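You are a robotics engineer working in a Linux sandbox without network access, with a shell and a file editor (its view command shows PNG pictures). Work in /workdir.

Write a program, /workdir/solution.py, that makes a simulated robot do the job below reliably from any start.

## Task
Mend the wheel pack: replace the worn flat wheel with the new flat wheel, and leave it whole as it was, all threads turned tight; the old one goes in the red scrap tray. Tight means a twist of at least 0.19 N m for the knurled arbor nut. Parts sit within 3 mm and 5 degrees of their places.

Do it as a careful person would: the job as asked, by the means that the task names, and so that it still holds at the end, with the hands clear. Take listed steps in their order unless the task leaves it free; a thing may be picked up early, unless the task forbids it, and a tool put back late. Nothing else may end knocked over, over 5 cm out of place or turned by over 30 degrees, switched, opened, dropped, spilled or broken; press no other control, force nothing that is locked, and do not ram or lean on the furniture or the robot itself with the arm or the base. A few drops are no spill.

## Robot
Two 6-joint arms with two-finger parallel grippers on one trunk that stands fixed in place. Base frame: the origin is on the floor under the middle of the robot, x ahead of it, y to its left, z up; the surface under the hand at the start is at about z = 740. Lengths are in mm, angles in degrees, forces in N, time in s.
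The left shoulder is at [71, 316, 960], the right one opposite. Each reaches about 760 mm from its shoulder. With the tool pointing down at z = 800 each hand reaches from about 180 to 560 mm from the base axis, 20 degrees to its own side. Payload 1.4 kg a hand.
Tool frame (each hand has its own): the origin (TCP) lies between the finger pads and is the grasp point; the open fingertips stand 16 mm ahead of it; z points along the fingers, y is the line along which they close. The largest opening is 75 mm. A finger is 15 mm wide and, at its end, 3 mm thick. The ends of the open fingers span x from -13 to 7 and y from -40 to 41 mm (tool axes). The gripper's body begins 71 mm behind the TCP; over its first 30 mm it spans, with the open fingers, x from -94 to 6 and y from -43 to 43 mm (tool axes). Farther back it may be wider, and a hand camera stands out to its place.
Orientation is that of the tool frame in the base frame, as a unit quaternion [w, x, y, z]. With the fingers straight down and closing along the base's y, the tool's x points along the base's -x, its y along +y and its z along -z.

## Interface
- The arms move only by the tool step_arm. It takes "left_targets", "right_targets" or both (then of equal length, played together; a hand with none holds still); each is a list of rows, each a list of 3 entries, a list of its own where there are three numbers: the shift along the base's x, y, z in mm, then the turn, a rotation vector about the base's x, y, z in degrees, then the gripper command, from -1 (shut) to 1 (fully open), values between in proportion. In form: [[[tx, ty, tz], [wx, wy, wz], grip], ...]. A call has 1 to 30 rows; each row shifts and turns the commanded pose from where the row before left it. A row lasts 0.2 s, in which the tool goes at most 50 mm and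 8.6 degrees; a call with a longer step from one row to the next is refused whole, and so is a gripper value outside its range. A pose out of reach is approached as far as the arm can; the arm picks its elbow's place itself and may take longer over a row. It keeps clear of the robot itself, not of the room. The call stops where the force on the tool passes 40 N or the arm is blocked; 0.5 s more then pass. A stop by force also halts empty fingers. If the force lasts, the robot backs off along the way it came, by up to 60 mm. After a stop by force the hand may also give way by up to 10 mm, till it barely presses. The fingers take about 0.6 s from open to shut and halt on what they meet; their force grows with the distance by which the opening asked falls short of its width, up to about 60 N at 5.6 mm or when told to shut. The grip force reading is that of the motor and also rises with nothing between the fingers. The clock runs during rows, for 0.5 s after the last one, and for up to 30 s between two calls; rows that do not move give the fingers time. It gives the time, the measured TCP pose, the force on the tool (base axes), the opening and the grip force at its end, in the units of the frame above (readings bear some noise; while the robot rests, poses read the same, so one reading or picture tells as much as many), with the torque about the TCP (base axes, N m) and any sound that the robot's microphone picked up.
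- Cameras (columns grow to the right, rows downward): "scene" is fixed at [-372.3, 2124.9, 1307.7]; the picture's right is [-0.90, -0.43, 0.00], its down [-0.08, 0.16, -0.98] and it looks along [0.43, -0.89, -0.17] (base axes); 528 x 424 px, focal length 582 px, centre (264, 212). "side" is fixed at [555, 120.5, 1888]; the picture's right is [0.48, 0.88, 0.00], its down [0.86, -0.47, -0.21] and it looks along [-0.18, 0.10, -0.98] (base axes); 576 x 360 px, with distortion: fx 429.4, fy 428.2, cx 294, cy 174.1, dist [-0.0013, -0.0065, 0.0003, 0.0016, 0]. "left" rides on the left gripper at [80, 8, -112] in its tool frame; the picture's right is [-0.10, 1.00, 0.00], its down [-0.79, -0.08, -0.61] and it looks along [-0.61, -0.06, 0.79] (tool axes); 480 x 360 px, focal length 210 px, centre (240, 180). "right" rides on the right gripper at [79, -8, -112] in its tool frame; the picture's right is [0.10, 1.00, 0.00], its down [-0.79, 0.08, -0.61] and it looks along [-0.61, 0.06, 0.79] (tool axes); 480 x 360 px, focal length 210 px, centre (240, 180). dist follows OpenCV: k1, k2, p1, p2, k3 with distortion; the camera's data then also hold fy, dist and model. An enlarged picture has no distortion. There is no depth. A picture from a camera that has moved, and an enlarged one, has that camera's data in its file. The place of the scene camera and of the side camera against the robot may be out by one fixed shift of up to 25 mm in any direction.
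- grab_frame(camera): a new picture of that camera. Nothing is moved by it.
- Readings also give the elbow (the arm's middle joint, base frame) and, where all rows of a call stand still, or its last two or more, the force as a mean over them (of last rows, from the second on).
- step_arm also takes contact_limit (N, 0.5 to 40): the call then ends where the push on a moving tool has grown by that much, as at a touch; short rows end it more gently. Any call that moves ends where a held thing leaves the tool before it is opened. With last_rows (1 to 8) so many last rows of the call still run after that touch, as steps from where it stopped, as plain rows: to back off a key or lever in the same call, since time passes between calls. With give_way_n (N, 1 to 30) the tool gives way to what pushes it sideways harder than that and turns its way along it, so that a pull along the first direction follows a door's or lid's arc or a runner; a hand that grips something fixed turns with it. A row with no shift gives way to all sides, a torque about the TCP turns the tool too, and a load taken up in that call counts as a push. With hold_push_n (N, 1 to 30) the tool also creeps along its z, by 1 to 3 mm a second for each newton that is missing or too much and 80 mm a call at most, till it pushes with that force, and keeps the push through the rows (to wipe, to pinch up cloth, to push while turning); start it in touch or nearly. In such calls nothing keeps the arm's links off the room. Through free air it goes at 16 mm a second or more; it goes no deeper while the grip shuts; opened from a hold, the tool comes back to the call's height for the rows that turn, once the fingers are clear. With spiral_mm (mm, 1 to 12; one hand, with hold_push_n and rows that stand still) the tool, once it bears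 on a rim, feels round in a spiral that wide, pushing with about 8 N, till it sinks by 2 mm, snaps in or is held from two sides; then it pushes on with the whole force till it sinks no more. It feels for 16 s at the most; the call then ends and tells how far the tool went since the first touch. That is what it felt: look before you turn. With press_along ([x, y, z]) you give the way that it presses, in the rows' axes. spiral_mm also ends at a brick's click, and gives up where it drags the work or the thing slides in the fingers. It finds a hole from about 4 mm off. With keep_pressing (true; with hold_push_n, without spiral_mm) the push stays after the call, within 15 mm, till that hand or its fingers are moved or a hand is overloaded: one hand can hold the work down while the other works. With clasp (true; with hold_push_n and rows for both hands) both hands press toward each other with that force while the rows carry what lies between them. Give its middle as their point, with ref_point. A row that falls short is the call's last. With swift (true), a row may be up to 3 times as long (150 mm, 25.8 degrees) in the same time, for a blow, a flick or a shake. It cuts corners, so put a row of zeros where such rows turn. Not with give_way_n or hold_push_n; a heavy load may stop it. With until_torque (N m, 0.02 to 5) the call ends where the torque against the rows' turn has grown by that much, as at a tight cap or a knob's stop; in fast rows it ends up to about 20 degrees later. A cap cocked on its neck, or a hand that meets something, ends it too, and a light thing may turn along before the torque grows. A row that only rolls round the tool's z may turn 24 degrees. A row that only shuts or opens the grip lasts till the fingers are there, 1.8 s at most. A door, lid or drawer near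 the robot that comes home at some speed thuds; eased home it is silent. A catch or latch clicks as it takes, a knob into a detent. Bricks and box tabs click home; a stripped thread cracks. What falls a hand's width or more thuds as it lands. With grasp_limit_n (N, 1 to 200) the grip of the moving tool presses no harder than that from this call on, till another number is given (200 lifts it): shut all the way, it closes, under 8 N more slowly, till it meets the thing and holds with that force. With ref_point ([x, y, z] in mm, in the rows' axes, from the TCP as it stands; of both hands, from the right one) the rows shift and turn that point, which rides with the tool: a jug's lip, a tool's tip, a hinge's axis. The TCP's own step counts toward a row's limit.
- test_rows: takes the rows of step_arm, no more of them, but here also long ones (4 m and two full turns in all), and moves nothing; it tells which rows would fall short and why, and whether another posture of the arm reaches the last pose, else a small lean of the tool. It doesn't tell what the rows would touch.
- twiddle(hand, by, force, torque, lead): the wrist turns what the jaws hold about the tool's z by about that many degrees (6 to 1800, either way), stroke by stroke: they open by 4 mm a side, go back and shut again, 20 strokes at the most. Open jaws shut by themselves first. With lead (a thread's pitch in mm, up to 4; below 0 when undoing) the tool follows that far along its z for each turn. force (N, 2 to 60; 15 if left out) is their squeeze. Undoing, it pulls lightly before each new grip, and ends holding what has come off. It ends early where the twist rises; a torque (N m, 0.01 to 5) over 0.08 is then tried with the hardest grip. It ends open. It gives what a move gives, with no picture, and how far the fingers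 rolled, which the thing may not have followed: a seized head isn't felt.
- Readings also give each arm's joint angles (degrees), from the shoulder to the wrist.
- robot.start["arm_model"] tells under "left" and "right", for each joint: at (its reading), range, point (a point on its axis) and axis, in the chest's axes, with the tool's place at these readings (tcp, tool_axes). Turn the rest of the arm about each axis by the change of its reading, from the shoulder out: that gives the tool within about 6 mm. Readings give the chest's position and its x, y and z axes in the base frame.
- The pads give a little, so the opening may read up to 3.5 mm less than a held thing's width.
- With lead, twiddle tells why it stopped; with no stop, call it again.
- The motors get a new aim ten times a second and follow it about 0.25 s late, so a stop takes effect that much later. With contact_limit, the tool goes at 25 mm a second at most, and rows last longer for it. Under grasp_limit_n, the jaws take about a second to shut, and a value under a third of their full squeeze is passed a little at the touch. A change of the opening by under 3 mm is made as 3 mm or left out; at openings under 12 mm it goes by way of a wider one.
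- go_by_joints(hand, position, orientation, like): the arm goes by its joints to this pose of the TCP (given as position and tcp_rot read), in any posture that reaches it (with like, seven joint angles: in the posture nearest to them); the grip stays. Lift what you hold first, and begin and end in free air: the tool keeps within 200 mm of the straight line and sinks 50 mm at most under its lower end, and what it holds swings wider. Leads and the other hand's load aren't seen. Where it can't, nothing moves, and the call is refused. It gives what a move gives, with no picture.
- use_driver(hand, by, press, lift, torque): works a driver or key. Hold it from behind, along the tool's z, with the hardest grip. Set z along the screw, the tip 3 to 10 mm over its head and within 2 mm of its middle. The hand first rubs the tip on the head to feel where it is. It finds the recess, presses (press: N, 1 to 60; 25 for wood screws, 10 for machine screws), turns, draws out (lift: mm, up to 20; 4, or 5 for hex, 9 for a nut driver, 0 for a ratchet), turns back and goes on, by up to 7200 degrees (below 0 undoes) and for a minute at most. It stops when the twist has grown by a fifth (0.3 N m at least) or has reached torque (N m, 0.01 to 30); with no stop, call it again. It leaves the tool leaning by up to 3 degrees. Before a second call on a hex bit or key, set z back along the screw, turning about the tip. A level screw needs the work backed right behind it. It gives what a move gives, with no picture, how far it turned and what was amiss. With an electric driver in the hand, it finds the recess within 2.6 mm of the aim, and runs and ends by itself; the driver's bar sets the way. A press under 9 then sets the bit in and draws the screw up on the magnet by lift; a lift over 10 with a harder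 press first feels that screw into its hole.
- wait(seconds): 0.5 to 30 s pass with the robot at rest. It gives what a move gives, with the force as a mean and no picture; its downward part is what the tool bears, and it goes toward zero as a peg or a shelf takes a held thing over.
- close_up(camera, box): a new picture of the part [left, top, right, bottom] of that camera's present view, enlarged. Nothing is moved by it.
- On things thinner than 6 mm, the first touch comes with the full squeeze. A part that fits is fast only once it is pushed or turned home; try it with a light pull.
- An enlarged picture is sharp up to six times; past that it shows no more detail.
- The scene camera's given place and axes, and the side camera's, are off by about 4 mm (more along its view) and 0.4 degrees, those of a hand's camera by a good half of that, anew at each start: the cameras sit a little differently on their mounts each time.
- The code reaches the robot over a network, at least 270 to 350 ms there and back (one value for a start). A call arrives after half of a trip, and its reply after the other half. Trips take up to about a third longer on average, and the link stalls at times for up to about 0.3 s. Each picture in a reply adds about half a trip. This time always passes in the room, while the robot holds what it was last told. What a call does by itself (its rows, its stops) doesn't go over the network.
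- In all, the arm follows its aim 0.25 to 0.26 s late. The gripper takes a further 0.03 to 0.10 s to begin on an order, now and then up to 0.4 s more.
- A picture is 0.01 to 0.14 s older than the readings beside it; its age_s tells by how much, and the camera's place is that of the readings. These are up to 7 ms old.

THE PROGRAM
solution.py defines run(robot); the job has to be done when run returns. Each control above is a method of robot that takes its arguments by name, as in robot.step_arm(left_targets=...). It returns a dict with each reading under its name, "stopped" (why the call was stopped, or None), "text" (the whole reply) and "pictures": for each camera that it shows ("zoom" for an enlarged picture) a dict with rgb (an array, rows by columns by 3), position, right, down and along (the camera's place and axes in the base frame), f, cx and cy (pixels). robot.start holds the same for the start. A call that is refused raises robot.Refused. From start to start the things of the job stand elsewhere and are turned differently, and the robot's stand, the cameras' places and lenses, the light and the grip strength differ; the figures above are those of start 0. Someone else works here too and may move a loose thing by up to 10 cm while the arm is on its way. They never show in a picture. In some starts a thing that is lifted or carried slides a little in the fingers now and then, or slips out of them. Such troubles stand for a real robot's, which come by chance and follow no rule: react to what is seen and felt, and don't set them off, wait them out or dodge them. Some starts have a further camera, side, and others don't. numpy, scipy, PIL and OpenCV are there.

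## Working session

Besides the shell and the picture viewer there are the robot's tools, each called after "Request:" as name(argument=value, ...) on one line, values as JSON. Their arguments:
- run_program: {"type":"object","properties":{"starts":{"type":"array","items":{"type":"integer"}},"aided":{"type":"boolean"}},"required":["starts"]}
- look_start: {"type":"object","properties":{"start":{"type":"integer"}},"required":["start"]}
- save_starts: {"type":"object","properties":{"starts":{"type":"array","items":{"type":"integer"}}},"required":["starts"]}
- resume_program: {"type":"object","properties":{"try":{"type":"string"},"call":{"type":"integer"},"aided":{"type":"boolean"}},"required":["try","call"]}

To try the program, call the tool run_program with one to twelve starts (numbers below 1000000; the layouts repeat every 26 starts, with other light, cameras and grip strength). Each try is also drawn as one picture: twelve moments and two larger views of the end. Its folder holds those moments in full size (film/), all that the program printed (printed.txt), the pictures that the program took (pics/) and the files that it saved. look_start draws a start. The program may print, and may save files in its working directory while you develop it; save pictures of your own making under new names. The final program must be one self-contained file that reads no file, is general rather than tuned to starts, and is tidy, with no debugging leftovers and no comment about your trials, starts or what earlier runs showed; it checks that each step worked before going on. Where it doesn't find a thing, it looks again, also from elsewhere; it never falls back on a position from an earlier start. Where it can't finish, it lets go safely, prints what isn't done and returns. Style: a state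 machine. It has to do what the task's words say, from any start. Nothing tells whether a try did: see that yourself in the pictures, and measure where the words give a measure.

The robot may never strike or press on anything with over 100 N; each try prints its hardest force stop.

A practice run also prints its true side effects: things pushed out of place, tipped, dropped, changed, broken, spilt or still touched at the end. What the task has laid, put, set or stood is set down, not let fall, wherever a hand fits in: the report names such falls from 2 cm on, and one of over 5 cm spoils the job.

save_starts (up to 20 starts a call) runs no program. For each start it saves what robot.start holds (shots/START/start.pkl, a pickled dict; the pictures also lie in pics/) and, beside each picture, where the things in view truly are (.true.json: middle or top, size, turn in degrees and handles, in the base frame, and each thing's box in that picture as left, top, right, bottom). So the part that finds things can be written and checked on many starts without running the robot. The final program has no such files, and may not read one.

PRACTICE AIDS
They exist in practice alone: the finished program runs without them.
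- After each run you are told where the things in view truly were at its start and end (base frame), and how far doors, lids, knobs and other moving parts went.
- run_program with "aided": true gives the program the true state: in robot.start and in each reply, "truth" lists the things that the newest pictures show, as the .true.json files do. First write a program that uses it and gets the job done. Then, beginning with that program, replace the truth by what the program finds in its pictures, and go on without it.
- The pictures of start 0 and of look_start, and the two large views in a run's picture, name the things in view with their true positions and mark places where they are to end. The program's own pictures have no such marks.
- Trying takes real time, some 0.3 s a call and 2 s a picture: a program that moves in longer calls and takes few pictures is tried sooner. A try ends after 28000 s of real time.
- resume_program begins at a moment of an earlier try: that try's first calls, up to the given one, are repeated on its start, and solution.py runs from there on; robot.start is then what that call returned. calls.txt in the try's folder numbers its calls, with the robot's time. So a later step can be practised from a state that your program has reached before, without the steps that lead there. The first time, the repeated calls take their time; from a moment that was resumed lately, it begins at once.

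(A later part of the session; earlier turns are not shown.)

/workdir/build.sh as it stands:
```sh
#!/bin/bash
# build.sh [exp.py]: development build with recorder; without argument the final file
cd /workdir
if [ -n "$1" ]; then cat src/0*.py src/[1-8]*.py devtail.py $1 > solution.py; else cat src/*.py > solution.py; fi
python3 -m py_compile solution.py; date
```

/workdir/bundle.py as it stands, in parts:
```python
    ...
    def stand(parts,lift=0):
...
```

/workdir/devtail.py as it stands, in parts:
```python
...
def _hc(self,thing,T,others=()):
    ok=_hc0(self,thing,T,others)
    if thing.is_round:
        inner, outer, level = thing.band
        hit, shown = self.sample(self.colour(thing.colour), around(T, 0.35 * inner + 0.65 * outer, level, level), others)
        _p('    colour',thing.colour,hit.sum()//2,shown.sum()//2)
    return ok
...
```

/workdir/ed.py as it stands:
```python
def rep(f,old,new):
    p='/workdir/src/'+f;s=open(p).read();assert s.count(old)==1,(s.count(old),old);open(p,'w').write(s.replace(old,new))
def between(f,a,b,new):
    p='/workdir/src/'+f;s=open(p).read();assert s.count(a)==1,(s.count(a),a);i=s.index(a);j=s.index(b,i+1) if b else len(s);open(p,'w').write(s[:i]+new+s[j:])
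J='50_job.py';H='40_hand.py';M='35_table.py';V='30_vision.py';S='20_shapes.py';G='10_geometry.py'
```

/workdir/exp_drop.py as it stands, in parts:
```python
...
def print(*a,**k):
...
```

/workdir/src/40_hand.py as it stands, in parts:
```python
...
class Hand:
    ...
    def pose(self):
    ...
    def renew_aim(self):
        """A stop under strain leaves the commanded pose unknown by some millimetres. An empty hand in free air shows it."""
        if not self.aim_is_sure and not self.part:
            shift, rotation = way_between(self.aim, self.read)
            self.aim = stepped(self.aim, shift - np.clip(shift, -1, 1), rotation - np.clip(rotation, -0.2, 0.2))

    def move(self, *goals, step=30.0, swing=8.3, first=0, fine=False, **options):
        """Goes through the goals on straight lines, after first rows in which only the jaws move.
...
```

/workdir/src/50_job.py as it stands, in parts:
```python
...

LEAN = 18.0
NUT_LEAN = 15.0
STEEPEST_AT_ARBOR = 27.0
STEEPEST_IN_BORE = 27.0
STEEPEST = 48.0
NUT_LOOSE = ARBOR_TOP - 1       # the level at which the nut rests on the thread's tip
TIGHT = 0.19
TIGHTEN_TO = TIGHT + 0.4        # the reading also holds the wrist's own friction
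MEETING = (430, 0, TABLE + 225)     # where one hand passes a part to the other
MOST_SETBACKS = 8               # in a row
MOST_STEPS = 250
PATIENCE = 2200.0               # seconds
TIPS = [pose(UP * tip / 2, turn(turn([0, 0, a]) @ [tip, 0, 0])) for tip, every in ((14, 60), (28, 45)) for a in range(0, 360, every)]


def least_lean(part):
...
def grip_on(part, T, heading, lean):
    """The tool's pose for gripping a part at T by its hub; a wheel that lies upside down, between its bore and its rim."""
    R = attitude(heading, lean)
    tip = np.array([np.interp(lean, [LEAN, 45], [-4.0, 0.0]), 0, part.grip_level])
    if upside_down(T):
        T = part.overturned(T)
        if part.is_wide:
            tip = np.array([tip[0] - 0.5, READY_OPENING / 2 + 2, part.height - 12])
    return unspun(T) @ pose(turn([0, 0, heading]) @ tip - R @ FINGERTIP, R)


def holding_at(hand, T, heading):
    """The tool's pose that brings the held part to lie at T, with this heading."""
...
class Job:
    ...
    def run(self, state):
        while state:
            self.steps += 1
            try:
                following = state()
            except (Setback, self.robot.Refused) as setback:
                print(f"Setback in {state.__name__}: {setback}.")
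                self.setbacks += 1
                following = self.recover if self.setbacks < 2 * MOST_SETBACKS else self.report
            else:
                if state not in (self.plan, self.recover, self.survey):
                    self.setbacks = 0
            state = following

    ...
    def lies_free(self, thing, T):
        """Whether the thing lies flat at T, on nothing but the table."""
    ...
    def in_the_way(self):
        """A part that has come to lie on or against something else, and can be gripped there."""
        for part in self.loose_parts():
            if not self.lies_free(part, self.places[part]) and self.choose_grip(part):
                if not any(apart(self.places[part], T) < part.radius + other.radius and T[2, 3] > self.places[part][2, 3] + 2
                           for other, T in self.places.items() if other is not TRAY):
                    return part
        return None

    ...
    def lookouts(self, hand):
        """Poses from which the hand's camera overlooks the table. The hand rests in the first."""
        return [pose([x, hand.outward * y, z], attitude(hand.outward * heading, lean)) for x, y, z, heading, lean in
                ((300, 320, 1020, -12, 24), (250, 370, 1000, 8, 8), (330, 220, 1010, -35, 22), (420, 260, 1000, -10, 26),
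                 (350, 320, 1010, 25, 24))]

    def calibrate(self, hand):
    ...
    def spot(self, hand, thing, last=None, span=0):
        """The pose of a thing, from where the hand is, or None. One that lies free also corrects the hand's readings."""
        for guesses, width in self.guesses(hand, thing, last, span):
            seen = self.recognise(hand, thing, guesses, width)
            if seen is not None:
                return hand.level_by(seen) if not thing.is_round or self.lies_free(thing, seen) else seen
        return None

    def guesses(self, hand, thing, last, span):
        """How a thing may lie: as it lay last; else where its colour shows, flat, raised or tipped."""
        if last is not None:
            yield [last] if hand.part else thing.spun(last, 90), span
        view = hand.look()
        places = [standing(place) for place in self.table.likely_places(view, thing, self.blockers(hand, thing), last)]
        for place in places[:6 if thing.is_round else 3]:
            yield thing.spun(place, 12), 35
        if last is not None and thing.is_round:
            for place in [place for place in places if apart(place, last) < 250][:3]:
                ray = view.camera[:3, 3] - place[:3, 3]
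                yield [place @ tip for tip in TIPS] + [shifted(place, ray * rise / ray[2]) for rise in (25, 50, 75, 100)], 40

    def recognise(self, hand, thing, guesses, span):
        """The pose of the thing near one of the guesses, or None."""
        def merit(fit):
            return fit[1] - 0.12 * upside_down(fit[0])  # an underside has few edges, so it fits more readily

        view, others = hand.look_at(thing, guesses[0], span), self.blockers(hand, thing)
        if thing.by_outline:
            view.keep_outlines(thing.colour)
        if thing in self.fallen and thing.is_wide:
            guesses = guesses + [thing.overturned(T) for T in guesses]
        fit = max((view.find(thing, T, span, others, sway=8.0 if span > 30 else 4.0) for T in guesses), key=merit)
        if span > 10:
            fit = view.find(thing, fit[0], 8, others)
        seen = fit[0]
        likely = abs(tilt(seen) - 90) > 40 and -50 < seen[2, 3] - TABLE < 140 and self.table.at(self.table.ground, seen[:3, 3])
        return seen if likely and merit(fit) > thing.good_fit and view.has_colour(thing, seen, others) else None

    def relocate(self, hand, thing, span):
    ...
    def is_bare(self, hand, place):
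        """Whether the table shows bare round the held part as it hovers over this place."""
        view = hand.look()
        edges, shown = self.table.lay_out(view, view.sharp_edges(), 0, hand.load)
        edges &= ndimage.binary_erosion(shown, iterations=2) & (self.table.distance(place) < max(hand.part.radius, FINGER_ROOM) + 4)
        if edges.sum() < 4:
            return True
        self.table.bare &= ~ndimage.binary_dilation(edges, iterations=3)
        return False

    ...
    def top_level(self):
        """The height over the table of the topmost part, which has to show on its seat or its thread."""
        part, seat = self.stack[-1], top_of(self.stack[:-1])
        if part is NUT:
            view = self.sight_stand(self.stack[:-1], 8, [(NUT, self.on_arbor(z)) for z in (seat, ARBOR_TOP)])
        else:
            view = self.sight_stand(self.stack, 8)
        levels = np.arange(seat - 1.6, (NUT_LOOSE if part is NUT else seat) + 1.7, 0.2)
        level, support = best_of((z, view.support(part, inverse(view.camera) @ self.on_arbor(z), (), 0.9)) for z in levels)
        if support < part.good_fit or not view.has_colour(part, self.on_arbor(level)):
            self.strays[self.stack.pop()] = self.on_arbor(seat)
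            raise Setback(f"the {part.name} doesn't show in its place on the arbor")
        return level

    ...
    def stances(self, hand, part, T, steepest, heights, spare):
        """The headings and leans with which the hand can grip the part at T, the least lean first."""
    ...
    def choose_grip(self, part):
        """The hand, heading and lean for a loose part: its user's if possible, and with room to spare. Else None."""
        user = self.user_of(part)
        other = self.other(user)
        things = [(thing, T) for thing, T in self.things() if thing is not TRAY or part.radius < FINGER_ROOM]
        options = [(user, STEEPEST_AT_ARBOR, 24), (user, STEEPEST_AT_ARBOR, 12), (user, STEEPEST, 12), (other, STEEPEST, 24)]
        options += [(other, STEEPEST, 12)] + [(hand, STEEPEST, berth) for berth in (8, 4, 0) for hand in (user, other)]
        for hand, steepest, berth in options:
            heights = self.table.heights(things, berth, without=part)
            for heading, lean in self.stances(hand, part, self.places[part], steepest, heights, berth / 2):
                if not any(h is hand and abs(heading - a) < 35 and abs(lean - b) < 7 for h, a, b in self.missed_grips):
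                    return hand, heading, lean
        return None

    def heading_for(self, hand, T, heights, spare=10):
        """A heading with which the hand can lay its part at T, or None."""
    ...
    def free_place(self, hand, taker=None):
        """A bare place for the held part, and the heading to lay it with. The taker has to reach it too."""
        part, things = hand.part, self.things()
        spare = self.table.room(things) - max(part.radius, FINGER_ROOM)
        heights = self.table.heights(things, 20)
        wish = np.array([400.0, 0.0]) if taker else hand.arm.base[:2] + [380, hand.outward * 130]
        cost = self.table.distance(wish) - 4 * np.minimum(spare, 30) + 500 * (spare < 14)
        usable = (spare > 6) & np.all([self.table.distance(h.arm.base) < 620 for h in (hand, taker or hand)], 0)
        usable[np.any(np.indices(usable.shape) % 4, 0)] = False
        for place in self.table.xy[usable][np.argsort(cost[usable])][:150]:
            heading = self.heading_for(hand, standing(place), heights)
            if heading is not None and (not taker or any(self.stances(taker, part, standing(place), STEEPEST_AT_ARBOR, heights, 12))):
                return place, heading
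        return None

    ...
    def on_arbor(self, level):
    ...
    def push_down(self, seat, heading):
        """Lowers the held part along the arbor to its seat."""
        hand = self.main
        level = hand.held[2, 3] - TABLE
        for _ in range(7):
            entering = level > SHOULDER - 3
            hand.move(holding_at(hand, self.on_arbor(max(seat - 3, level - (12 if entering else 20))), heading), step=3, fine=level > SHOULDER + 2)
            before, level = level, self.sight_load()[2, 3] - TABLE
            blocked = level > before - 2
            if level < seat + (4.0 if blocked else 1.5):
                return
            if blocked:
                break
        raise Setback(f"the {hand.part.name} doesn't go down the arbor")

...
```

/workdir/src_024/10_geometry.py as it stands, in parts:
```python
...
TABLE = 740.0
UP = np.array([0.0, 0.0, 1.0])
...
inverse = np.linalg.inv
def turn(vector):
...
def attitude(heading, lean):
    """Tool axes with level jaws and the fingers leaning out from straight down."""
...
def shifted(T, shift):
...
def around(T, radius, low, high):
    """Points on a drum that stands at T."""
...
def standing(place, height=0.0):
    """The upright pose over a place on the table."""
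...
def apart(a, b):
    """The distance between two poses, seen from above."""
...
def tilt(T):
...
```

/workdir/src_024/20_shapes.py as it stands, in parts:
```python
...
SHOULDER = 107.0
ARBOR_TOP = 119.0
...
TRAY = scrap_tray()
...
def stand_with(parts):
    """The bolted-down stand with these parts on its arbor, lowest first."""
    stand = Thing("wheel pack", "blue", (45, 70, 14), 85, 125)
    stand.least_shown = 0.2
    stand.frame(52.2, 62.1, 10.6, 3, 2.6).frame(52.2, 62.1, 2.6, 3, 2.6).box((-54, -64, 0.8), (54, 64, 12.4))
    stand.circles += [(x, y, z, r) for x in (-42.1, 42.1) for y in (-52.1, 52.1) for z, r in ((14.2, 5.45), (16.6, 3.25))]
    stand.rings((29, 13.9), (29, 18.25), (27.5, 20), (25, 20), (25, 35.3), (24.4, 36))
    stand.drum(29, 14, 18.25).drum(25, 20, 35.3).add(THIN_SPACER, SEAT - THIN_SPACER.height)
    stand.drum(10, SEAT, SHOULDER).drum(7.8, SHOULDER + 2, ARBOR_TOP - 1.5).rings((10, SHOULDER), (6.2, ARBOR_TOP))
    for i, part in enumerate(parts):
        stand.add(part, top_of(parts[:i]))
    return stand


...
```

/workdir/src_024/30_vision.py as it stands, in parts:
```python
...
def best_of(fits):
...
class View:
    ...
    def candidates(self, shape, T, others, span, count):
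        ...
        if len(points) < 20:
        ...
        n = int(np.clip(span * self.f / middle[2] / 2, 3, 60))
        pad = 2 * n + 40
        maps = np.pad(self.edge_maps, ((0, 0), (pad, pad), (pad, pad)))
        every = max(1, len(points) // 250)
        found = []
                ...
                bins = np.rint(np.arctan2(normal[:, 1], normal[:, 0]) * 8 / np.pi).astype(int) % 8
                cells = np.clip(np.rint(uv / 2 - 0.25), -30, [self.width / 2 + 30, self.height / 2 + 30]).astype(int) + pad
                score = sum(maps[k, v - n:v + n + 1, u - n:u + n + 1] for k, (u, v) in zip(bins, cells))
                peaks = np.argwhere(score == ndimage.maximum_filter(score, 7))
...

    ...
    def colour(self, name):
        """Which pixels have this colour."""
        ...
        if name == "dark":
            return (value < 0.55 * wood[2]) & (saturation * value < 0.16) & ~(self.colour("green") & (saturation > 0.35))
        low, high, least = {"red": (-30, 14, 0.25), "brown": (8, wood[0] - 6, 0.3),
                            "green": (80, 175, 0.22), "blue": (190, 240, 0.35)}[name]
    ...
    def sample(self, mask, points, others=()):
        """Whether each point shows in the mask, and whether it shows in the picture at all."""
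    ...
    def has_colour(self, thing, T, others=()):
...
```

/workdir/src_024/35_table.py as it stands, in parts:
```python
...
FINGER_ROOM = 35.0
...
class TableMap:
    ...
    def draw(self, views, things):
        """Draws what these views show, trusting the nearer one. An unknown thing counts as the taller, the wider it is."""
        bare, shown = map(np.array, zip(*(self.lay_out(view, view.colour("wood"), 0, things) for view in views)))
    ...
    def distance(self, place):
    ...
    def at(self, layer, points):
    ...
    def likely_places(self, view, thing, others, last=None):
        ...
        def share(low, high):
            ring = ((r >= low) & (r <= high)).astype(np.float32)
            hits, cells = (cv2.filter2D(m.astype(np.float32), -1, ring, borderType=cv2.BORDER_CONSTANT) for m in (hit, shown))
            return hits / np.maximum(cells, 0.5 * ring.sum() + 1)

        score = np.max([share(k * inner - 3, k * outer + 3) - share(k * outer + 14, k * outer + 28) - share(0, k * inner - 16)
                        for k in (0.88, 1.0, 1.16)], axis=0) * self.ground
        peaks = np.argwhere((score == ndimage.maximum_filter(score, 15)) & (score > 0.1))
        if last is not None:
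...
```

```bash
cd /workdir && python3 - <<'EOF'
from ed import *
rep(S,'''    stand.circles += [(x, y, z, r) for x in (-42.1, 42.1) for y in (-52.1, 52.1) for z, r in ((14.2, 5.45), (16.6, 3.25))]
''','''    bolt_head = ((14.2, 5.45), (16.6, 3.25))
    stand.circles += [(x, y, z, r) for x in (-42.1, 42.1) for y in (-52.1, 52.1) for z, r in bolt_head]
''')
rep(V,'''                cells = np.clip(np.rint(uv / 2 - 0.25), -30, [self.width / 2 + 30, self.height / 2 + 30]).astype(int) + pad
''','''                cells = np.clip(np.rint(uv / 2 - 0.25), -30, far_corner).astype(int) + pad
''')
rep(V,'''        pad = 2 * n + 40
''','''        pad, far_corner = 2 * n + 40, [self.width / 2 + 30, self.height / 2 + 30]
''')
rep(V,'''            return (value < 0.55 * wood[2]) & (saturation * value < 0.16) & ~(self.colour("green") & (saturation > 0.35))
''','''            deep_green = self.colour("green") & (saturation > 0.35)
            return (value < 0.55 * wood[2]) & (saturation * value < 0.16) & ~deep_green
''')
rep(V,'''        hit, shown = self.sample(self.colour(thing.colour), around(T, 0.35 * inner + 0.65 * outer, level, level), others)
''','''        band = around(T, 0.35 * inner + 0.65 * outer, level, level)
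        hit, shown = self.sample(self.colour(thing.colour), band, others)
''')
rep(M,'''"""Draws what these views show, trusting the nearer one. An unknown thing counts as the taller, the wider it is."""''','''"""Draws what the views show, trusting the nearer one. The wider an unknown thing, the taller it counts."""''')
rep(M,'''            hits, cells = (cv2.filter2D(m.astype(np.float32), -1, ring, borderType=cv2.BORDER_CONSTANT) for m in (hit, shown))
''','''            hits, cells = (cv2.filter2D(np.float32(m), -1, ring, borderType=cv2.BORDER_CONSTANT) for m in (hit, shown))
''')
rep(M,'''        score = np.max([share(k * inner - 3, k * outer + 3) - share(k * outer + 14, k * outer + 28) - share(0, k * inner - 16)
                        for k in (0.88, 1.0, 1.16)], axis=0) * self.ground
''','''        def likeness(low, high):
            return share(low - 3, high + 3) - share(high + 14, high + 28) - share(0, low - 16)

        score = np.max([likeness(k * inner, k * outer) for k in (0.88, 1.0, 1.16)], axis=0) * self.ground
''')
rep(H,'''"""A stop under strain leaves the commanded pose unknown by some millimetres. An empty hand in free air shows it."""''','''"""A stop under strain leaves the commanded pose a little in doubt. An empty hand in free air shows it."""''')
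rep(J,'''TIPS = [pose(UP * tip / 2, turn(turn([0, 0, a]) @ [tip, 0, 0])) for tip, every in ((14, 60), (28, 45)) for a in range(0, 360, every)]
''','''# The ways in which a dropped part may lie tipped.
TIPS = [pose(UP * tip / 2, turn(turn([0, 0, a]) @ [tip, 0, 0]))
        for tip, every in ((14, 60), (28, 45)) for a in range(0, 360, every)]
''')
rep(J,'''"""The tool's pose for gripping a part at T by its hub; a wheel that lies upside down, between its bore and its rim."""''','''"""The tool's pose for gripping a part at T by its hub; an upside-down wheel, between its bore and its rim."""''')
rep(J,'''            if not self.lies_free(part, self.places[part]) and self.choose_grip(part):
                if not any(apart(self.places[part], T) < part.radius + other.radius and T[2, 3] > self.places[part][2, 3] + 2
                           for other, T in self.places.items() if other is not TRAY):
                    return part
''','''            place = self.places[part]
            covered = any(apart(place, T) < part.radius + other.radius and T[2, 3] > place[2, 3] + 2
                          for other, T in self.places.items() if other is not TRAY)
            if not covered and not self.lies_free(part, place) and self.choose_grip(part):
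                return part
''')
rep(J,'''        return [pose([x, hand.outward * y, z], attitude(hand.outward * heading, lean)) for x, y, z, heading, lean in
                ((300, 320, 1020, -12, 24), (250, 370, 1000, 8, 8), (330, 220, 1010, -35, 22), (420, 260, 1000, -10, 26),
                 (350, 320, 1010, 25, 24))]
''','''        return [pose([x, hand.outward * y, z], attitude(hand.outward * heading, lean))
                for x, y, z, heading, lean in LOOKOUTS]
''')
rep(J,'''# The ways in which a dropped''','''# Where the left hand overlooks the table (the right one mirrors it): x, y, z, heading and lean.
LOOKOUTS = [(300, 320, 1020, -12, 24), (250, 370, 1000, 8, 8), (330, 220, 1010, -35, 22),
            (420, 260, 1000, -10, 26), (350, 320, 1010, 25, 24)]
# The ways in which a dropped''')
rep(J,'''"""The pose of a thing, from where the hand is, or None. One that lies free also corrects the hand's readings."""''','''"""The pose of a thing, from where the hand is, or None. One that lies free also corrects the readings."""''')
rep(J,'''                yield [place @ tip for tip in TIPS] + [shifted(place, ray * rise / ray[2]) for rise in (25, 50, 75, 100)], 40
''','''                raised = [shifted(place, ray * rise / ray[2]) for rise in (25, 50, 75, 100)]
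                yield [place @ tip for tip in TIPS] + raised, 40
''')
rep(J,'''        likely = abs(tilt(seen) - 90) > 40 and -50 < seen[2, 3] - TABLE < 140 and self.table.at(self.table.ground, seen[:3, 3])
        return seen if likely and merit(fit) > thing.good_fit and view.has_colour(thing, seen, others) else None
''','''        on_table = -50 < seen[2, 3] - TABLE < 140 and self.table.at(self.table.ground, seen[:3, 3])
        likely = on_table and abs(tilt(seen) - 90) > 40 and merit(fit) > thing.good_fit
        return seen if likely and view.has_colour(thing, seen, others) else None
''')
rep(J,'''        edges &= ndimage.binary_erosion(shown, iterations=2) & (self.table.distance(place) < max(hand.part.radius, FINGER_ROOM) + 4)
''','''        edges &= ndimage.binary_erosion(shown, iterations=2)
        edges &= self.table.distance(place) < max(hand.part.radius, FINGER_ROOM) + 4
''')
rep(J,'''        level, support = best_of((z, view.support(part, inverse(view.camera) @ self.on_arbor(z), (), 0.9)) for z in levels)
''','''        to_camera = inverse(view.camera)
        level, support = best_of((z, view.support(part, to_camera @ self.on_arbor(z), (), 0.9)) for z in levels)
''')
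rep(J,'''        options = [(user, STEEPEST_AT_ARBOR, 24), (user, STEEPEST_AT_ARBOR, 12), (user, STEEPEST, 12), (other, STEEPEST, 24)]
        options += [(other, STEEPEST, 12)] + [(hand, STEEPEST, berth) for berth in (8, 4, 0) for hand in (user, other)]
''','''        options = [(user, STEEPEST_AT_ARBOR, 24), (user, STEEPEST_AT_ARBOR, 12), (user, STEEPEST, 12),
                   (other, STEEPEST, 24), (other, STEEPEST, 12)]
        options += [(hand, STEEPEST, berth) for berth in (8, 4, 0) for hand in (user, other)]
''')
rep(J,'''            heading = self.heading_for(hand, standing(place), heights)
            if heading is not None and (not taker or any(self.stances(taker, part, standing(place), STEEPEST_AT_ARBOR, heights, 12))):
''','''            T = standing(place)
            heading = self.heading_for(hand, T, heights)
            if heading is not None and (not taker or any(self.stances(taker, part, T, STEEPEST_AT_ARBOR, heights, 12))):
''')
rep(J,'''            entering = level > SHOULDER - 3
            hand.move(holding_at(hand, self.on_arbor(max(seat - 3, level - (12 if entering else 20))), heading), step=3, fine=level > SHOULDER + 2)
''','''            lower = max(seat - 3, level - (12 if level > SHOULDER - 3 else 20))
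            hand.move(holding_at(hand, self.on_arbor(lower), heading), step=3, fine=level > SHOULDER + 2)
''')
rep(J,'''            except (Setback, self.robot.Refused) as setback:
                print(f"Setback in {state.__name__}: {setback}.")''','''            except (Setback, self.robot.Refused, LookupError, ValueError) as setback:
                print(f"{type(setback).__name__} in {state.__name__}: {setback}.")''')
rep(J,'''LEAN = 18.0
NUT_LEAN''','''# How far the fingers lean out from straight down. The lean keeps the wrist's play to one side.
LEAN = 18.0
NUT_LEAN''')
rep(J,'''STEEPEST = 48.0
NUT_LOOSE = ARBOR_TOP - 1       # the level at which the nut rests on the thread's tip
TIGHT = 0.19
TIGHTEN_TO = TIGHT + 0.4        # the reading also holds the wrist's own friction
MEETING = (430, 0, TABLE + 225)     # where one hand passes a part to the other
MOST_SETBACKS = 8               # in a row
MOST_STEPS = 250
PATIENCE = 2200.0               # seconds
''','''STEEPEST = 48.0

NUT_LOOSE = ARBOR_TOP - 1           # the level at which the nut rests on the thread's tip
TIGHT = 0.19
TIGHTEN_TO = TIGHT + 0.4            # the reading also holds the wrist's own friction
MEETING = (430, 0, TABLE + 225)     # where one hand passes a part to the other
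MOST_SETBACKS = 8                   # in a row
MOST_STEPS = 250
PATIENCE = 2200.0                   # seconds

''')
EOF
awk 'length>120{print FILENAME":"FNR": "$0}' src/*.py; cat exp_smoke.py; ./build.sh exp_smoke.py
```

```text
def run(robot):
    robot=_REC[0]=_Rec(robot);J=Job(robot);_CAP[0]=48
    try: J.run(J.survey)
    except RuntimeError as e: print(e)
    finally: _p(_TM,'cpu',_time.process_time())
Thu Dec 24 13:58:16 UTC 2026
```

Request:
run_program(starts=[223], aided=true)

```text
start 223: the program ran to its end; ended at 81 s after 48 calls; force stops 0; side effects: none; picture: runs/025_start223/film.png
truly, at the start (base frame, mm): new flat wheel middle [665.0, -72.0, 750.0], turned -14.0 degrees; bevel wheel middle [553.0, 315.0, 814.0], turned -90.0 degrees; dish wheel middle [553.0, 315.0, 841.0], turned -90.0 degrees; knurled arbor nut middle [553.0, 315.0, 857.0], turned -90.0 degrees; worn flat wheel middle [553.0, 315.0, 794.0], turned -90.0 degrees; red scrap tray top [513.0, -255.0, 744.0], turned -90.0 degrees; desk code reader middle [503.0, 55.0, 769.0], turned -80.0 degrees; red scrap tray middle [513.0, -255.0, 751.0], turned -90.0 degrees
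truly, at the end (base frame, mm): new flat wheel middle [665.0, -72.0, 750.0], turned -14.0 degrees; bevel wheel middle [553.0, 315.0, 814.0], turned -90.0 degrees; thick spacer middle [553.0, 315.0, 828.0], turned -90.0 degrees; dish wheel middle [553.0, 315.0, 841.0], turned -90.0 degrees; knurled arbor nut middle [553.0, 315.0, 857.0], turned -90.0 degrees; worn flat wheel middle [553.0, 315.0, 794.0], turned -90.0 degrees; red scrap tray top [513.0, -255.0, 744.0], turned -90.0 degrees; wheel pack leaflet middle [821.0, 284.0, 873.0], turned -77.0 degrees; desk code reader middle [503.0, 55.0, 769.0], turned -80.0 degrees; red scrap tray middle [513.0, -255.0, 751.0], turned -90.0 degrees
dev cap
```

```bash
cd /workdir && ./build.sh && wc -l solution.py && grep -nE "open\(|pickle|truth|print\(" solution.py; rm -rf src_026; cp -r src src_026
```

```text
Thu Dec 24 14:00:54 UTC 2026
1755 solution.py
986:                print(f"{type(setback).__name__} in {state.__name__}: {setback}.")
1291:            print("Not done: " + "; ".join(undone) + ".")
1293:            print(f"Done: the pack is mended, its nut read {self.twist:.2f} N m, and the worn wheel is in the tray.")
```

Request:
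run_program(starts=[224,225,226,227,228,229,230,231,232,233,234,235])

```text
start 224: the program ran to its end; ended at 880 s after 526 calls; force stops 0; side effects: none; picture: runs/026_start224/film.png
truly, at the start (base frame, mm): new flat wheel middle [433.0, -87.0, 750.0], turned -19.0 degrees; bevel wheel middle [553.0, 315.0, 814.0], turned -90.0 degrees; thick spacer middle [553.0, 315.0, 828.0], turned -90.0 degrees; dish wheel middle [553.0, 315.0, 841.0], turned -90.0 degrees; knurled arbor nut middle [553.0, 315.0, 857.0], turned -90.0 degrees; worn flat wheel middle [553.0, 315.0, 794.0], turned -90.0 degrees; red scrap tray top [513.0, -255.0, 744.0], turned -90.0 degrees; red scrap tray middle [513.0, -255.0, 751.0], turned -90.0 degrees; desk code reader middle [503.0, 55.0, 769.0], turned -80.0 degrees
truly, at the end (base frame, mm): thin spacer middle [554.0, 315.0, 780.0], turned -90.0 degrees; new flat wheel middle [553.0, 315.0, 794.0], turned 22.0 degrees; bevel wheel middle [553.0, 315.0, 814.0], turned -90.0 degrees; thick spacer middle [553.0, 315.0, 828.0], turned -90.0 degrees; dish wheel middle [553.0, 314.0, 841.0], turned -92.0 degrees; knurled arbor nut middle [553.0, 315.0, 857.0], turned -76.0 degrees; worn flat wheel middle [517.0, -258.0, 754.0], turned -158.0 degrees; red scrap tray top [513.0, -256.0, 744.0], turned -90.0 degrees; red scrap tray middle [513.0, -256.0, 751.0], turned -90.0 degrees; desk code reader middle [503.0, 55.0, 769.0], turned -80.0 degrees
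Setback in scrap: the worn flat wheel slipped out of the right hand.
Done: the pack is mended, its nut read 1.21 N m, and the worn wheel is in the tray.

start 225: the program ran to its end; ended at 918 s after 529 calls; force stops 0; side effects: none; picture: runs/026_start225/film.png
truly, at the start (base frame, mm): new flat wheel middle [441.0, -25.0, 750.0], turned 113.0 degrees; bevel wheel middle [553.0, 365.0, 814.0], turned -90.0 degrees; thick spacer middle [553.0, 365.0, 828.0], turned -90.0 degrees; dish wheel middle [553.0, 365.0, 841.0], turned -90.0 degrees; knurled arbor nut middle [553.0, 365.0, 857.0], turned -90.0 degrees; worn flat wheel middle [553.0, 365.0, 794.0], turned -90.0 degrees; red scrap tray top [513.0, -205.0, 744.0], turned -90.0 degrees; red scrap tray middle [513.0, -205.0, 751.0], turned -90.0 degrees; desk code reader middle [503.0, 105.0, 769.0], turned -80.0 degrees
truly, at the end (base frame, mm): thin spacer middle [554.0, 365.0, 780.0], turned -90.0 degrees; new flat wheel middle [553.0, 365.0, 794.0], turned 163.0 degrees; bevel wheel middle [553.0, 364.0, 814.0], turned -90.0 degrees; thick spacer middle [553.0, 365.0, 828.0], turned -91.0 degrees; dish wheel middle [553.0, 365.0, 841.0], turned -91.0 degrees; knurled arbor nut middle [553.0, 365.0, 857.0], turned -89.0 degrees; worn flat wheel middle [518.0, -205.0, 754.0], turned -148.0 degrees; red scrap tray top [513.0, -205.0, 744.0], turned -90.0 degrees; red scrap tray middle [513.0, -205.0, 751.0], turned -90.0 degrees; desk code reader middle [503.0, 105.0, 769.0], turned -80.0 degrees
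Setback in pull_off: the worn flat wheel slipped out of the left hand.
Done: the pack is mended, its nut read 0.76 N m, and the worn wheel is in the tray.

start 226: the program ran to its end; ended at 841 s after 486 calls; force stops 0; side effects: none; picture: runs/026_start226/film.png
truly, at the start (base frame, mm): new flat wheel middle [317.0, 12.0, 750.0], turned -157.0 degrees; bevel wheel middle [453.0, 415.0, 814.0], turned -90.0 degrees; thick spacer middle [453.0, 415.0, 828.0], turned -90.0 degrees; dish wheel middle [453.0, 415.0, 841.0], turned -90.0 degrees; knurled arbor nut middle [453.0, 415.0, 857.0], turned -90.0 degrees; worn flat wheel middle [453.0, 415.0, 794.0], turned -90.0 degrees; red scrap tray top [413.0, -155.0, 744.0], turned -90.0 degrees; red scrap tray middle [413.0, -155.0, 751.0], turned -90.0 degrees
truly, at the end (base frame, mm): new flat wheel middle [453.0, 415.0, 794.0], turned -92.0 degrees; bevel wheel middle [453.0, 414.0, 814.0], turned -89.0 degrees; thick spacer middle [453.0, 414.0, 828.0], turned -89.0 degrees; dish wheel middle [453.0, 414.0, 841.0], turned -89.0 degrees; knurled arbor nut middle [453.0, 415.0, 857.0], turned -81.0 degrees; worn flat wheel middle [416.0, -157.0, 754.0], turned -162.0 degrees; red scrap tray top [413.0, -155.0, 744.0], turned -90.0 degrees; desk code reader middle [403.0, 155.0, 769.0], turned -80.0 degrees; red scrap tray middle [413.0, -155.0, 751.0], turned -90.0 degrees
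Done: the pack is mended, its nut read 0.78 N m, and the worn wheel is in the tray.

start 227: the program ran to its end; ended at 886 s after 521 calls; force stops 0; side effects: none; picture: runs/026_start227/film.png
truly, at the start (base frame, mm): new flat wheel middle [637.0, 185.0, 750.0], turned 24.0 degrees; bevel wheel middle [553.0, 315.0, 814.0], turned -90.0 degrees; thick spacer middle [553.0, 315.0, 828.0], turned -90.0 degrees; dish wheel middle [553.0, 315.0, 841.0], turned -90.0 degrees; knurled arbor nut middle [553.0, 315.0, 857.0], turned -90.0 degrees; worn flat wheel middle [553.0, 315.0, 794.0], turned -90.0 degrees; red scrap tray top [513.0, -255.0, 744.0], turned -90.0 degrees; red scrap tray middle [513.0, -255.0, 751.0], turned -90.0 degrees; desk code reader middle [503.0, 55.0, 769.0], turned -80.0 degrees
truly, at the end (base frame, mm): new flat wheel middle [553.0, 315.0, 794.0], turned 37.0 degrees; bevel wheel middle [553.0, 315.0, 814.0], turned -94.0 degrees; thick spacer middle [553.0, 315.0, 828.0], turned -90.0 degrees; dish wheel middle [553.0, 315.0, 841.0], turned -90.0 degrees; knurled arbor nut middle [553.0, 315.0, 857.0], turned -69.0 degrees; worn flat wheel middle [515.0, -259.0, 754.0], turned -166.0 degrees; red scrap tray top [513.0, -255.0, 744.0], turned -90.0 degrees; red scrap tray middle [513.0, -255.0, 751.0], turned -90.0 degrees; desk code reader middle [503.0, 55.0, 769.0], turned -80.0 degrees
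Setback in pick_up: the bevel wheel slipped out of the left hand.
Done: the pack is mended, its nut read 0.64 N m, and the worn wheel is in the tray.

start 228: the program ran to its end; ended at 937 s after 555 calls; force stops 0; side effects: none; picture: runs/026_start228/film.png
truly, at the start (base frame, mm): new flat wheel middle [634.0, -71.0, 750.0], turned 72.0 degrees; bevel wheel middle [553.0, 215.0, 814.0], turned -90.0 degrees; thick spacer middle [553.0, 215.0, 828.0], turned -90.0 degrees; dish wheel middle [553.0, 215.0, 841.0], turned -90.0 degrees; knurled arbor nut middle [553.0, 215.0, 857.0], turned -90.0 degrees; worn flat wheel middle [553.0, 215.0, 794.0], turned -90.0 degrees; desk code reader middle [503.0, -45.0, 769.0], turned -80.0 degrees; red scrap tray middle [547.0, -256.0, 751.0], turned 1.0 degrees
truly, at the end (base frame, mm): thin spacer middle [553.0, 215.0, 780.0], turned -90.0 degrees; new flat wheel middle [553.0, 215.0, 794.0], turned 104.0 degrees; bevel wheel middle [553.0, 214.0, 814.0], turned -89.0 degrees; thick spacer middle [553.0, 215.0, 828.0], turned -89.0 degrees; dish wheel middle [553.0, 214.0, 841.0], turned -89.0 degrees; knurled arbor nut middle [553.0, 215.0, 857.0], turned -33.0 degrees; worn flat wheel middle [548.0, -257.0, 754.0], turned -153.0 degrees; red scrap tray top [547.0, -256.0, 744.0], turned 1.0 degrees; red scrap tray middle [547.0, -256.0, 751.0], turned 1.0 degrees; desk code reader middle [503.0, -45.0, 769.0], turned -80.0 degrees
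Done: the pack is mended, its nut read 0.84 N m, and the worn wheel is in the tray.

start 229: the program ran to its end; ended at 849 s after 505 calls; force stops 0; side effects: none; picture: runs/026_start229/film.png
truly, at the start (base frame, mm): new flat wheel middle [466.0, -136.0, 750.0], turned -18.0 degrees; bevel wheel middle [553.0, 265.0, 814.0], turned -90.0 degrees; thick spacer middle [553.0, 265.0, 828.0], turned -90.0 degrees; dish wheel middle [553.0, 265.0, 841.0], turned -90.0 degrees; knurled arbor nut middle [553.0, 265.0, 857.0], turned -90.0 degrees; worn flat wheel middle [553.0, 265.0, 794.0], turned -90.0 degrees; red scrap tray top [513.0, -305.0, 744.0], turned -90.0 degrees; desk code reader middle [503.0, 5.0, 769.0], turned -80.0 degrees; red scrap tray middle [513.0, -305.0, 751.0], turned -90.0 degrees
truly, at the end (base frame, mm): new flat wheel middle [553.0, 265.0, 794.0], turned 25.0 degrees; bevel wheel middle [553.0, 265.0, 814.0], turned -90.0 degrees; thick spacer middle [553.0, 265.0, 828.0], turned -90.0 degrees; dish wheel middle [553.0, 265.0, 841.0], turned -90.0 degrees; knurled arbor nut middle [553.0, 265.0, 857.0], turned -63.0 degrees; worn flat wheel middle [516.0, -304.0, 754.0], turned -168.0 degrees; red scrap tray top [513.0, -305.0, 744.0], turned -90.0 degrees; red scrap tray middle [513.0, -305.0, 751.0], turned -90.0 degrees
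Done: the pack is mended, its nut read 0.65 N m, and the worn wheel is in the tray.

start 230: the program ran to its end; ended at 897 s after 544 calls; force stops 0; side effects: none; picture: runs/026_start230/film.png
truly, at the start (base frame, mm): new flat wheel middle [448.0, -177.0, 750.0], turned -69.0 degrees; bevel wheel middle [553.0, 215.0, 814.0], turned -90.0 degrees; thick spacer middle [553.0, 215.0, 828.0], turned -90.0 degrees; dish wheel middle [553.0, 215.0, 841.0], turned -90.0 degrees; knurled arbor nut middle [553.0, 215.0, 857.0], turned -90.0 degrees; worn flat wheel middle [553.0, 215.0, 794.0], turned -90.0 degrees; red scrap tray top [513.0, -355.0, 744.0], turned -90.0 degrees; desk code reader middle [503.0, -45.0, 769.0], turned -80.0 degrees
truly, at the end (base frame, mm): thin spacer middle [554.0, 215.0, 780.0], turned -90.0 degrees; new flat wheel middle [553.0, 215.0, 794.0], turned -25.0 degrees; bevel wheel middle [553.0, 214.0, 814.0], turned -89.0 degrees; thick spacer middle [553.0, 215.0, 828.0], turned -90.0 degrees; dish wheel middle [553.0, 215.0, 841.0], turned -91.0 degrees; knurled arbor nut middle [553.0, 215.0, 857.0], turned -41.0 degrees; worn flat wheel middle [516.0, -351.0, 754.0], turned -158.0 degrees; red scrap tray top [513.0, -355.0, 744.0], turned -90.0 degrees; red scrap tray middle [513.0, -355.0, 751.0], turned -90.0 degrees; desk code reader middle [503.0, -45.0, 769.0], turned -80.0 degrees
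Setback in pick_up: the knurled arbor nut slipped out of the left hand.
Done: the pack is mended, its nut read 0.81 N m, and the worn wheel is in the tray.

start 231: the program ran to its end; ended at 848 s after 485 calls; force stops 0; side effects: none; picture: runs/026_start231/film.png
truly, at the start (base frame, mm): new flat wheel middle [380.0, 18.0, 750.0], turned -146.0 degrees; bevel wheel middle [503.0, 415.0, 814.0], turned -90.0 degrees; dish wheel middle [503.0, 415.0, 841.0], turned -90.0 degrees; knurled arbor nut middle [503.0, 415.0, 857.0], turned -90.0 degrees; worn flat wheel middle [503.0, 415.0, 794.0], turned -90.0 degrees; red scrap tray top [463.0, -155.0, 744.0], turned -90.0 degrees; red scrap tray middle [463.0, -155.0, 751.0], turned -90.0 degrees
truly, at the end (base frame, mm): new flat wheel middle [503.0, 415.0, 794.0], turned -90.0 degrees; bevel wheel middle [503.0, 415.0, 814.0], turned -91.0 degrees; thick spacer middle [503.0, 415.0, 828.0], turned -91.0 degrees; dish wheel middle [503.0, 416.0, 841.0], turned -92.0 degrees; knurled arbor nut middle [503.0, 415.0, 857.0], turned -26.0 degrees; worn flat wheel middle [464.0, -155.0, 754.0], turned -152.0 degrees; red scrap tray top [463.0, -155.0, 744.0], turned -90.0 degrees; desk code reader middle [453.0, 155.0, 769.0], turned -80.0 degrees; red scrap tray middle [463.0, -155.0, 751.0], turned -90.0 degrees; wheel pack leaflet middle [709.0, 288.0, 873.0], turned -80.0 degrees
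Done: the pack is mended, its nut read 0.81 N m, and the worn wheel is in the tray.

start 232: the program ran to its end; ended at 968 s after 560 calls; force stops 0; side effects: none; picture: runs/026_start232/film.png
truly, at the start (base frame, mm): new flat wheel middle [630.0, -130.0, 750.0], turned -140.0 degrees; bevel wheel middle [553.0, 265.0, 814.0], turned -90.0 degrees; thick spacer middle [553.0, 265.0, 828.0], turned -90.0 degrees; dish wheel middle [553.0, 265.0, 841.0], turned -90.0 degrees; knurled arbor nut middle [553.0, 265.0, 857.0], turned -90.0 degrees; worn flat wheel middle [553.0, 265.0, 794.0], turned -90.0 degrees; red scrap tray top [513.0, -305.0, 744.0], turned -90.0 degrees; desk code reader middle [503.0, 5.0, 769.0], turned -80.0 degrees; red scrap tray middle [513.0, -305.0, 751.0], turned -90.0 degrees
truly, at the end (base frame, mm): new flat wheel middle [553.0, 265.0, 794.0], turned -79.0 degrees; bevel wheel middle [553.0, 265.0, 814.0], turned -89.0 degrees; thick spacer middle [553.0, 265.0, 828.0], turned -90.0 degrees; dish wheel middle [553.0, 265.0, 841.0], turned -90.0 degrees; knurled arbor nut middle [553.0, 265.0, 857.0], turned 23.0 degrees; worn flat wheel middle [515.0, -305.0, 754.0], turned -167.0 degrees; red scrap tray top [513.0, -305.0, 744.0], turned -90.0 degrees; red scrap tray middle [513.0, -305.0, 751.0], turned -90.0 degrees
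Done: the pack is mended, its nut read 0.90 N m, and the worn wheel is in the tray.

start 233: the program ran to its end; ended at 872 s after 533 calls; force stops 0; side effects: none; picture: runs/026_start233/film.png
truly, at the start (base frame, mm): new flat wheel middle [471.0, -83.0, 750.0], turned -136.0 degrees; bevel wheel middle [553.0, 315.0, 814.0], turned -90.0 degrees; thick spacer middle [553.0, 315.0, 828.0], turned -90.0 degrees; dish wheel middle [553.0, 315.0, 841.0], turned -90.0 degrees; knurled arbor nut middle [553.0, 315.0, 857.0], turned -90.0 degrees; worn flat wheel middle [553.0, 315.0, 794.0], turned -90.0 degrees; red scrap tray top [513.0, -255.0, 744.0], turned -90.0 degrees; red scrap tray middle [513.0, -255.0, 751.0], turned -90.0 degrees; desk code reader middle [503.0, 55.0, 769.0], turned -80.0 degrees
truly, at the end (base frame, mm): new flat wheel middle [553.0, 314.0, 794.0], turned -92.0 degrees; bevel wheel middle [553.0, 315.0, 814.0], turned -90.0 degrees; thick spacer middle [553.0, 315.0, 828.0], turned -91.0 degrees; dish wheel middle [553.0, 315.0, 841.0], turned -90.0 degrees; knurled arbor nut middle [553.0, 315.0, 857.0], turned -85.0 degrees; worn flat wheel middle [514.0, -255.0, 754.0], turned -168.0 degrees; red scrap tray top [513.0, -255.0, 744.0], turned -90.0 degrees; red scrap tray middle [513.0, -255.0, 751.0], turned -90.0 degrees; desk code reader middle [503.0, 55.0, 769.0], turned -80.0 degrees
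Done: the pack is mended, its nut read 0.64 N m, and the worn wheel is in the tray.

start 234: the program ran to its end; ended at 856 s after 525 calls; force stops 0; side effects: none; picture: runs/026_start234/film.png
truly, at the start (base frame, mm): new flat wheel middle [456.0, 25.0, 750.0], turned -39.0 degrees; bevel wheel middle [503.0, 415.0, 814.0], turned -90.0 degrees; thick spacer middle [503.0, 415.0, 828.0], turned -90.0 degrees; dish wheel middle [503.0, 415.0, 841.0], turned -90.0 degrees; knurled arbor nut middle [503.0, 415.0, 857.0], turned -90.0 degrees; worn flat wheel middle [503.0, 415.0, 794.0], turned -90.0 degrees; red scrap tray top [463.0, -155.0, 744.0], turned -90.0 degrees; red scrap tray middle [463.0, -155.0, 751.0], turned -90.0 degrees
truly, at the end (base frame, mm): new flat wheel middle [503.0, 415.0, 794.0], turned -19.0 degrees; bevel wheel middle [503.0, 415.0, 814.0], turned -89.0 degrees; thick spacer middle [503.0, 415.0, 828.0], turned -89.0 degrees; dish wheel middle [503.0, 415.0, 841.0], turned -89.0 degrees; knurled arbor nut middle [503.0, 415.0, 857.0], turned -87.0 degrees; worn flat wheel middle [467.0, -158.0, 754.0], turned -172.0 degrees; red scrap tray top [463.0, -155.0, 744.0], turned -90.0 degrees; desk code reader middle [453.0, 155.0, 769.0], turned -80.0 degrees; red scrap tray middle [463.0, -155.0, 751.0], turned -90.0 degrees
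Done: the pack is mended, its nut read 0.61 N m, and the worn wheel is in the tray.

start 235: the program ran to its end; ended at 938 s after 552 calls; force stops 0; side effects: none; picture: runs/026_start235/film.png
truly, at the start (base frame, mm): new flat wheel middle [678.0, -112.0, 750.0], turned -5.0 degrees; bevel wheel middle [553.0, 315.0, 814.0], turned -90.0 degrees; thick spacer middle [553.0, 315.0, 828.0], turned -90.0 degrees; dish wheel middle [553.0, 315.0, 841.0], turned -90.0 degrees; knurled arbor nut middle [553.0, 315.0, 857.0], turned -90.0 degrees; worn flat wheel middle [553.0, 315.0, 794.0], turned -90.0 degrees; red scrap tray top [513.0, -255.0, 744.0], turned -90.0 degrees; red scrap tray middle [513.0, -255.0, 751.0], turned -90.0 degrees; desk code reader middle [503.0, 55.0, 769.0], turned -80.0 degrees
truly, at the end (base frame, mm): new flat wheel middle [553.0, 315.0, 794.0], turned 69.0 degrees; bevel wheel middle [553.0, 315.0, 814.0], turned -91.0 degrees; thick spacer middle [553.0, 315.0, 828.0], turned -90.0 degrees; dish wheel middle [552.0, 315.0, 841.0], turned -91.0 degrees; knurled arbor nut middle [553.0, 315.0, 857.0], turned -79.0 degrees; worn flat wheel middle [514.0, -255.0, 754.0], turned -168.0 degrees; red scrap tray top [513.0, -255.0, 744.0], turned -90.0 degrees; red scrap tray middle [513.0, -255.0, 751.0], turned -90.0 degrees; desk code reader middle [503.0, 55.0, 769.0], turned -80.0 degrees
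Setback in pick_up: the dish wheel slipped out of the left hand.
Done: the pack is mended, its nut read 0.88 N m, and the worn wheel is in the tray.
```

View /workdir/runs/026_start224/film.png

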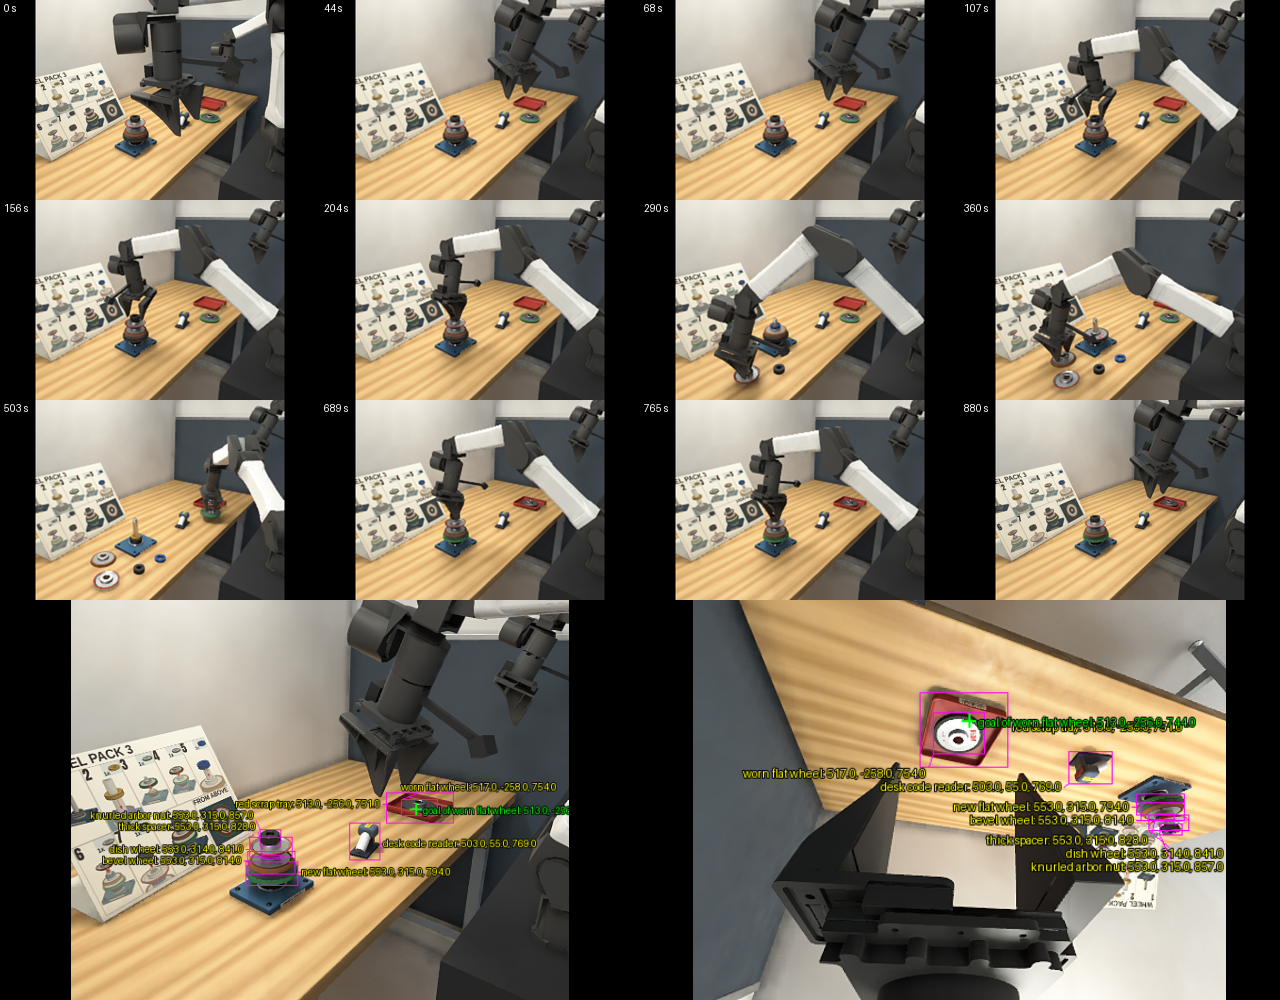

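```bash
cd /workdir; grep -c wait runs/026_start*/calls.txt | tr '\n' ' '; cat exp_tight.py | head -40; df -h /workdir | tail -1
```

```text
runs/026_start224/calls.txt:0 runs/026_start225/calls.txt:5 runs/026_start226/calls.txt:0 runs/026_start227/calls.txt:1 runs/026_start228/calls.txt:2 runs/026_start229/calls.txt:0 runs/026_start230/calls.txt:0 runs/026_start231/calls.txt:0 runs/026_start232/calls.txt:1 runs/026_start233/calls.txt:0 runs/026_start234/calls.txt:1 runs/026_start235/calls.txt:3 def run(robot):
    robot,J,_=_begin(robot)
    hand,(end,start)=J.main,J.stroke()
    def peek():
        hand.look(apply(hand.pose,[[0,0,0]]),5);_tr('nut')
    for k in range(4):
        level=J.top_level()
        hand.move(J.grip_on_arbor(level,start,NUT_LEAN));hand.shut(200)
        st=hand.move(*J.arc(level,start,end,-.5,3),until_torque=.3);peek()
        if st: break
        J.swing_back(level,end,start)
    h=heading_of(hand.pose)
    for d in [1.5]*8:
        hand.move(*J.arc(level,h,h-d,0,4));h-=d;peek()
        if hand.torque[2]>1.3: break
    hand.move(hand.pose);peek();hand.let_go(56);J.top_level()
    J.swing_back(level,h,end+30);h=end+30
    level=J.top_level();hand.move(J.grip_on_arbor(level,h,NUT_LEAN));hand.shut(200)
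    for d in [-1.5]*10:
        hand.move(*J.arc(level,h,h-d,0,4));h-=d;peek()
    hand.move(hand.pose);peek();hand.let_go(56)
/dev/vda        252G   13G   69G  16% /
```

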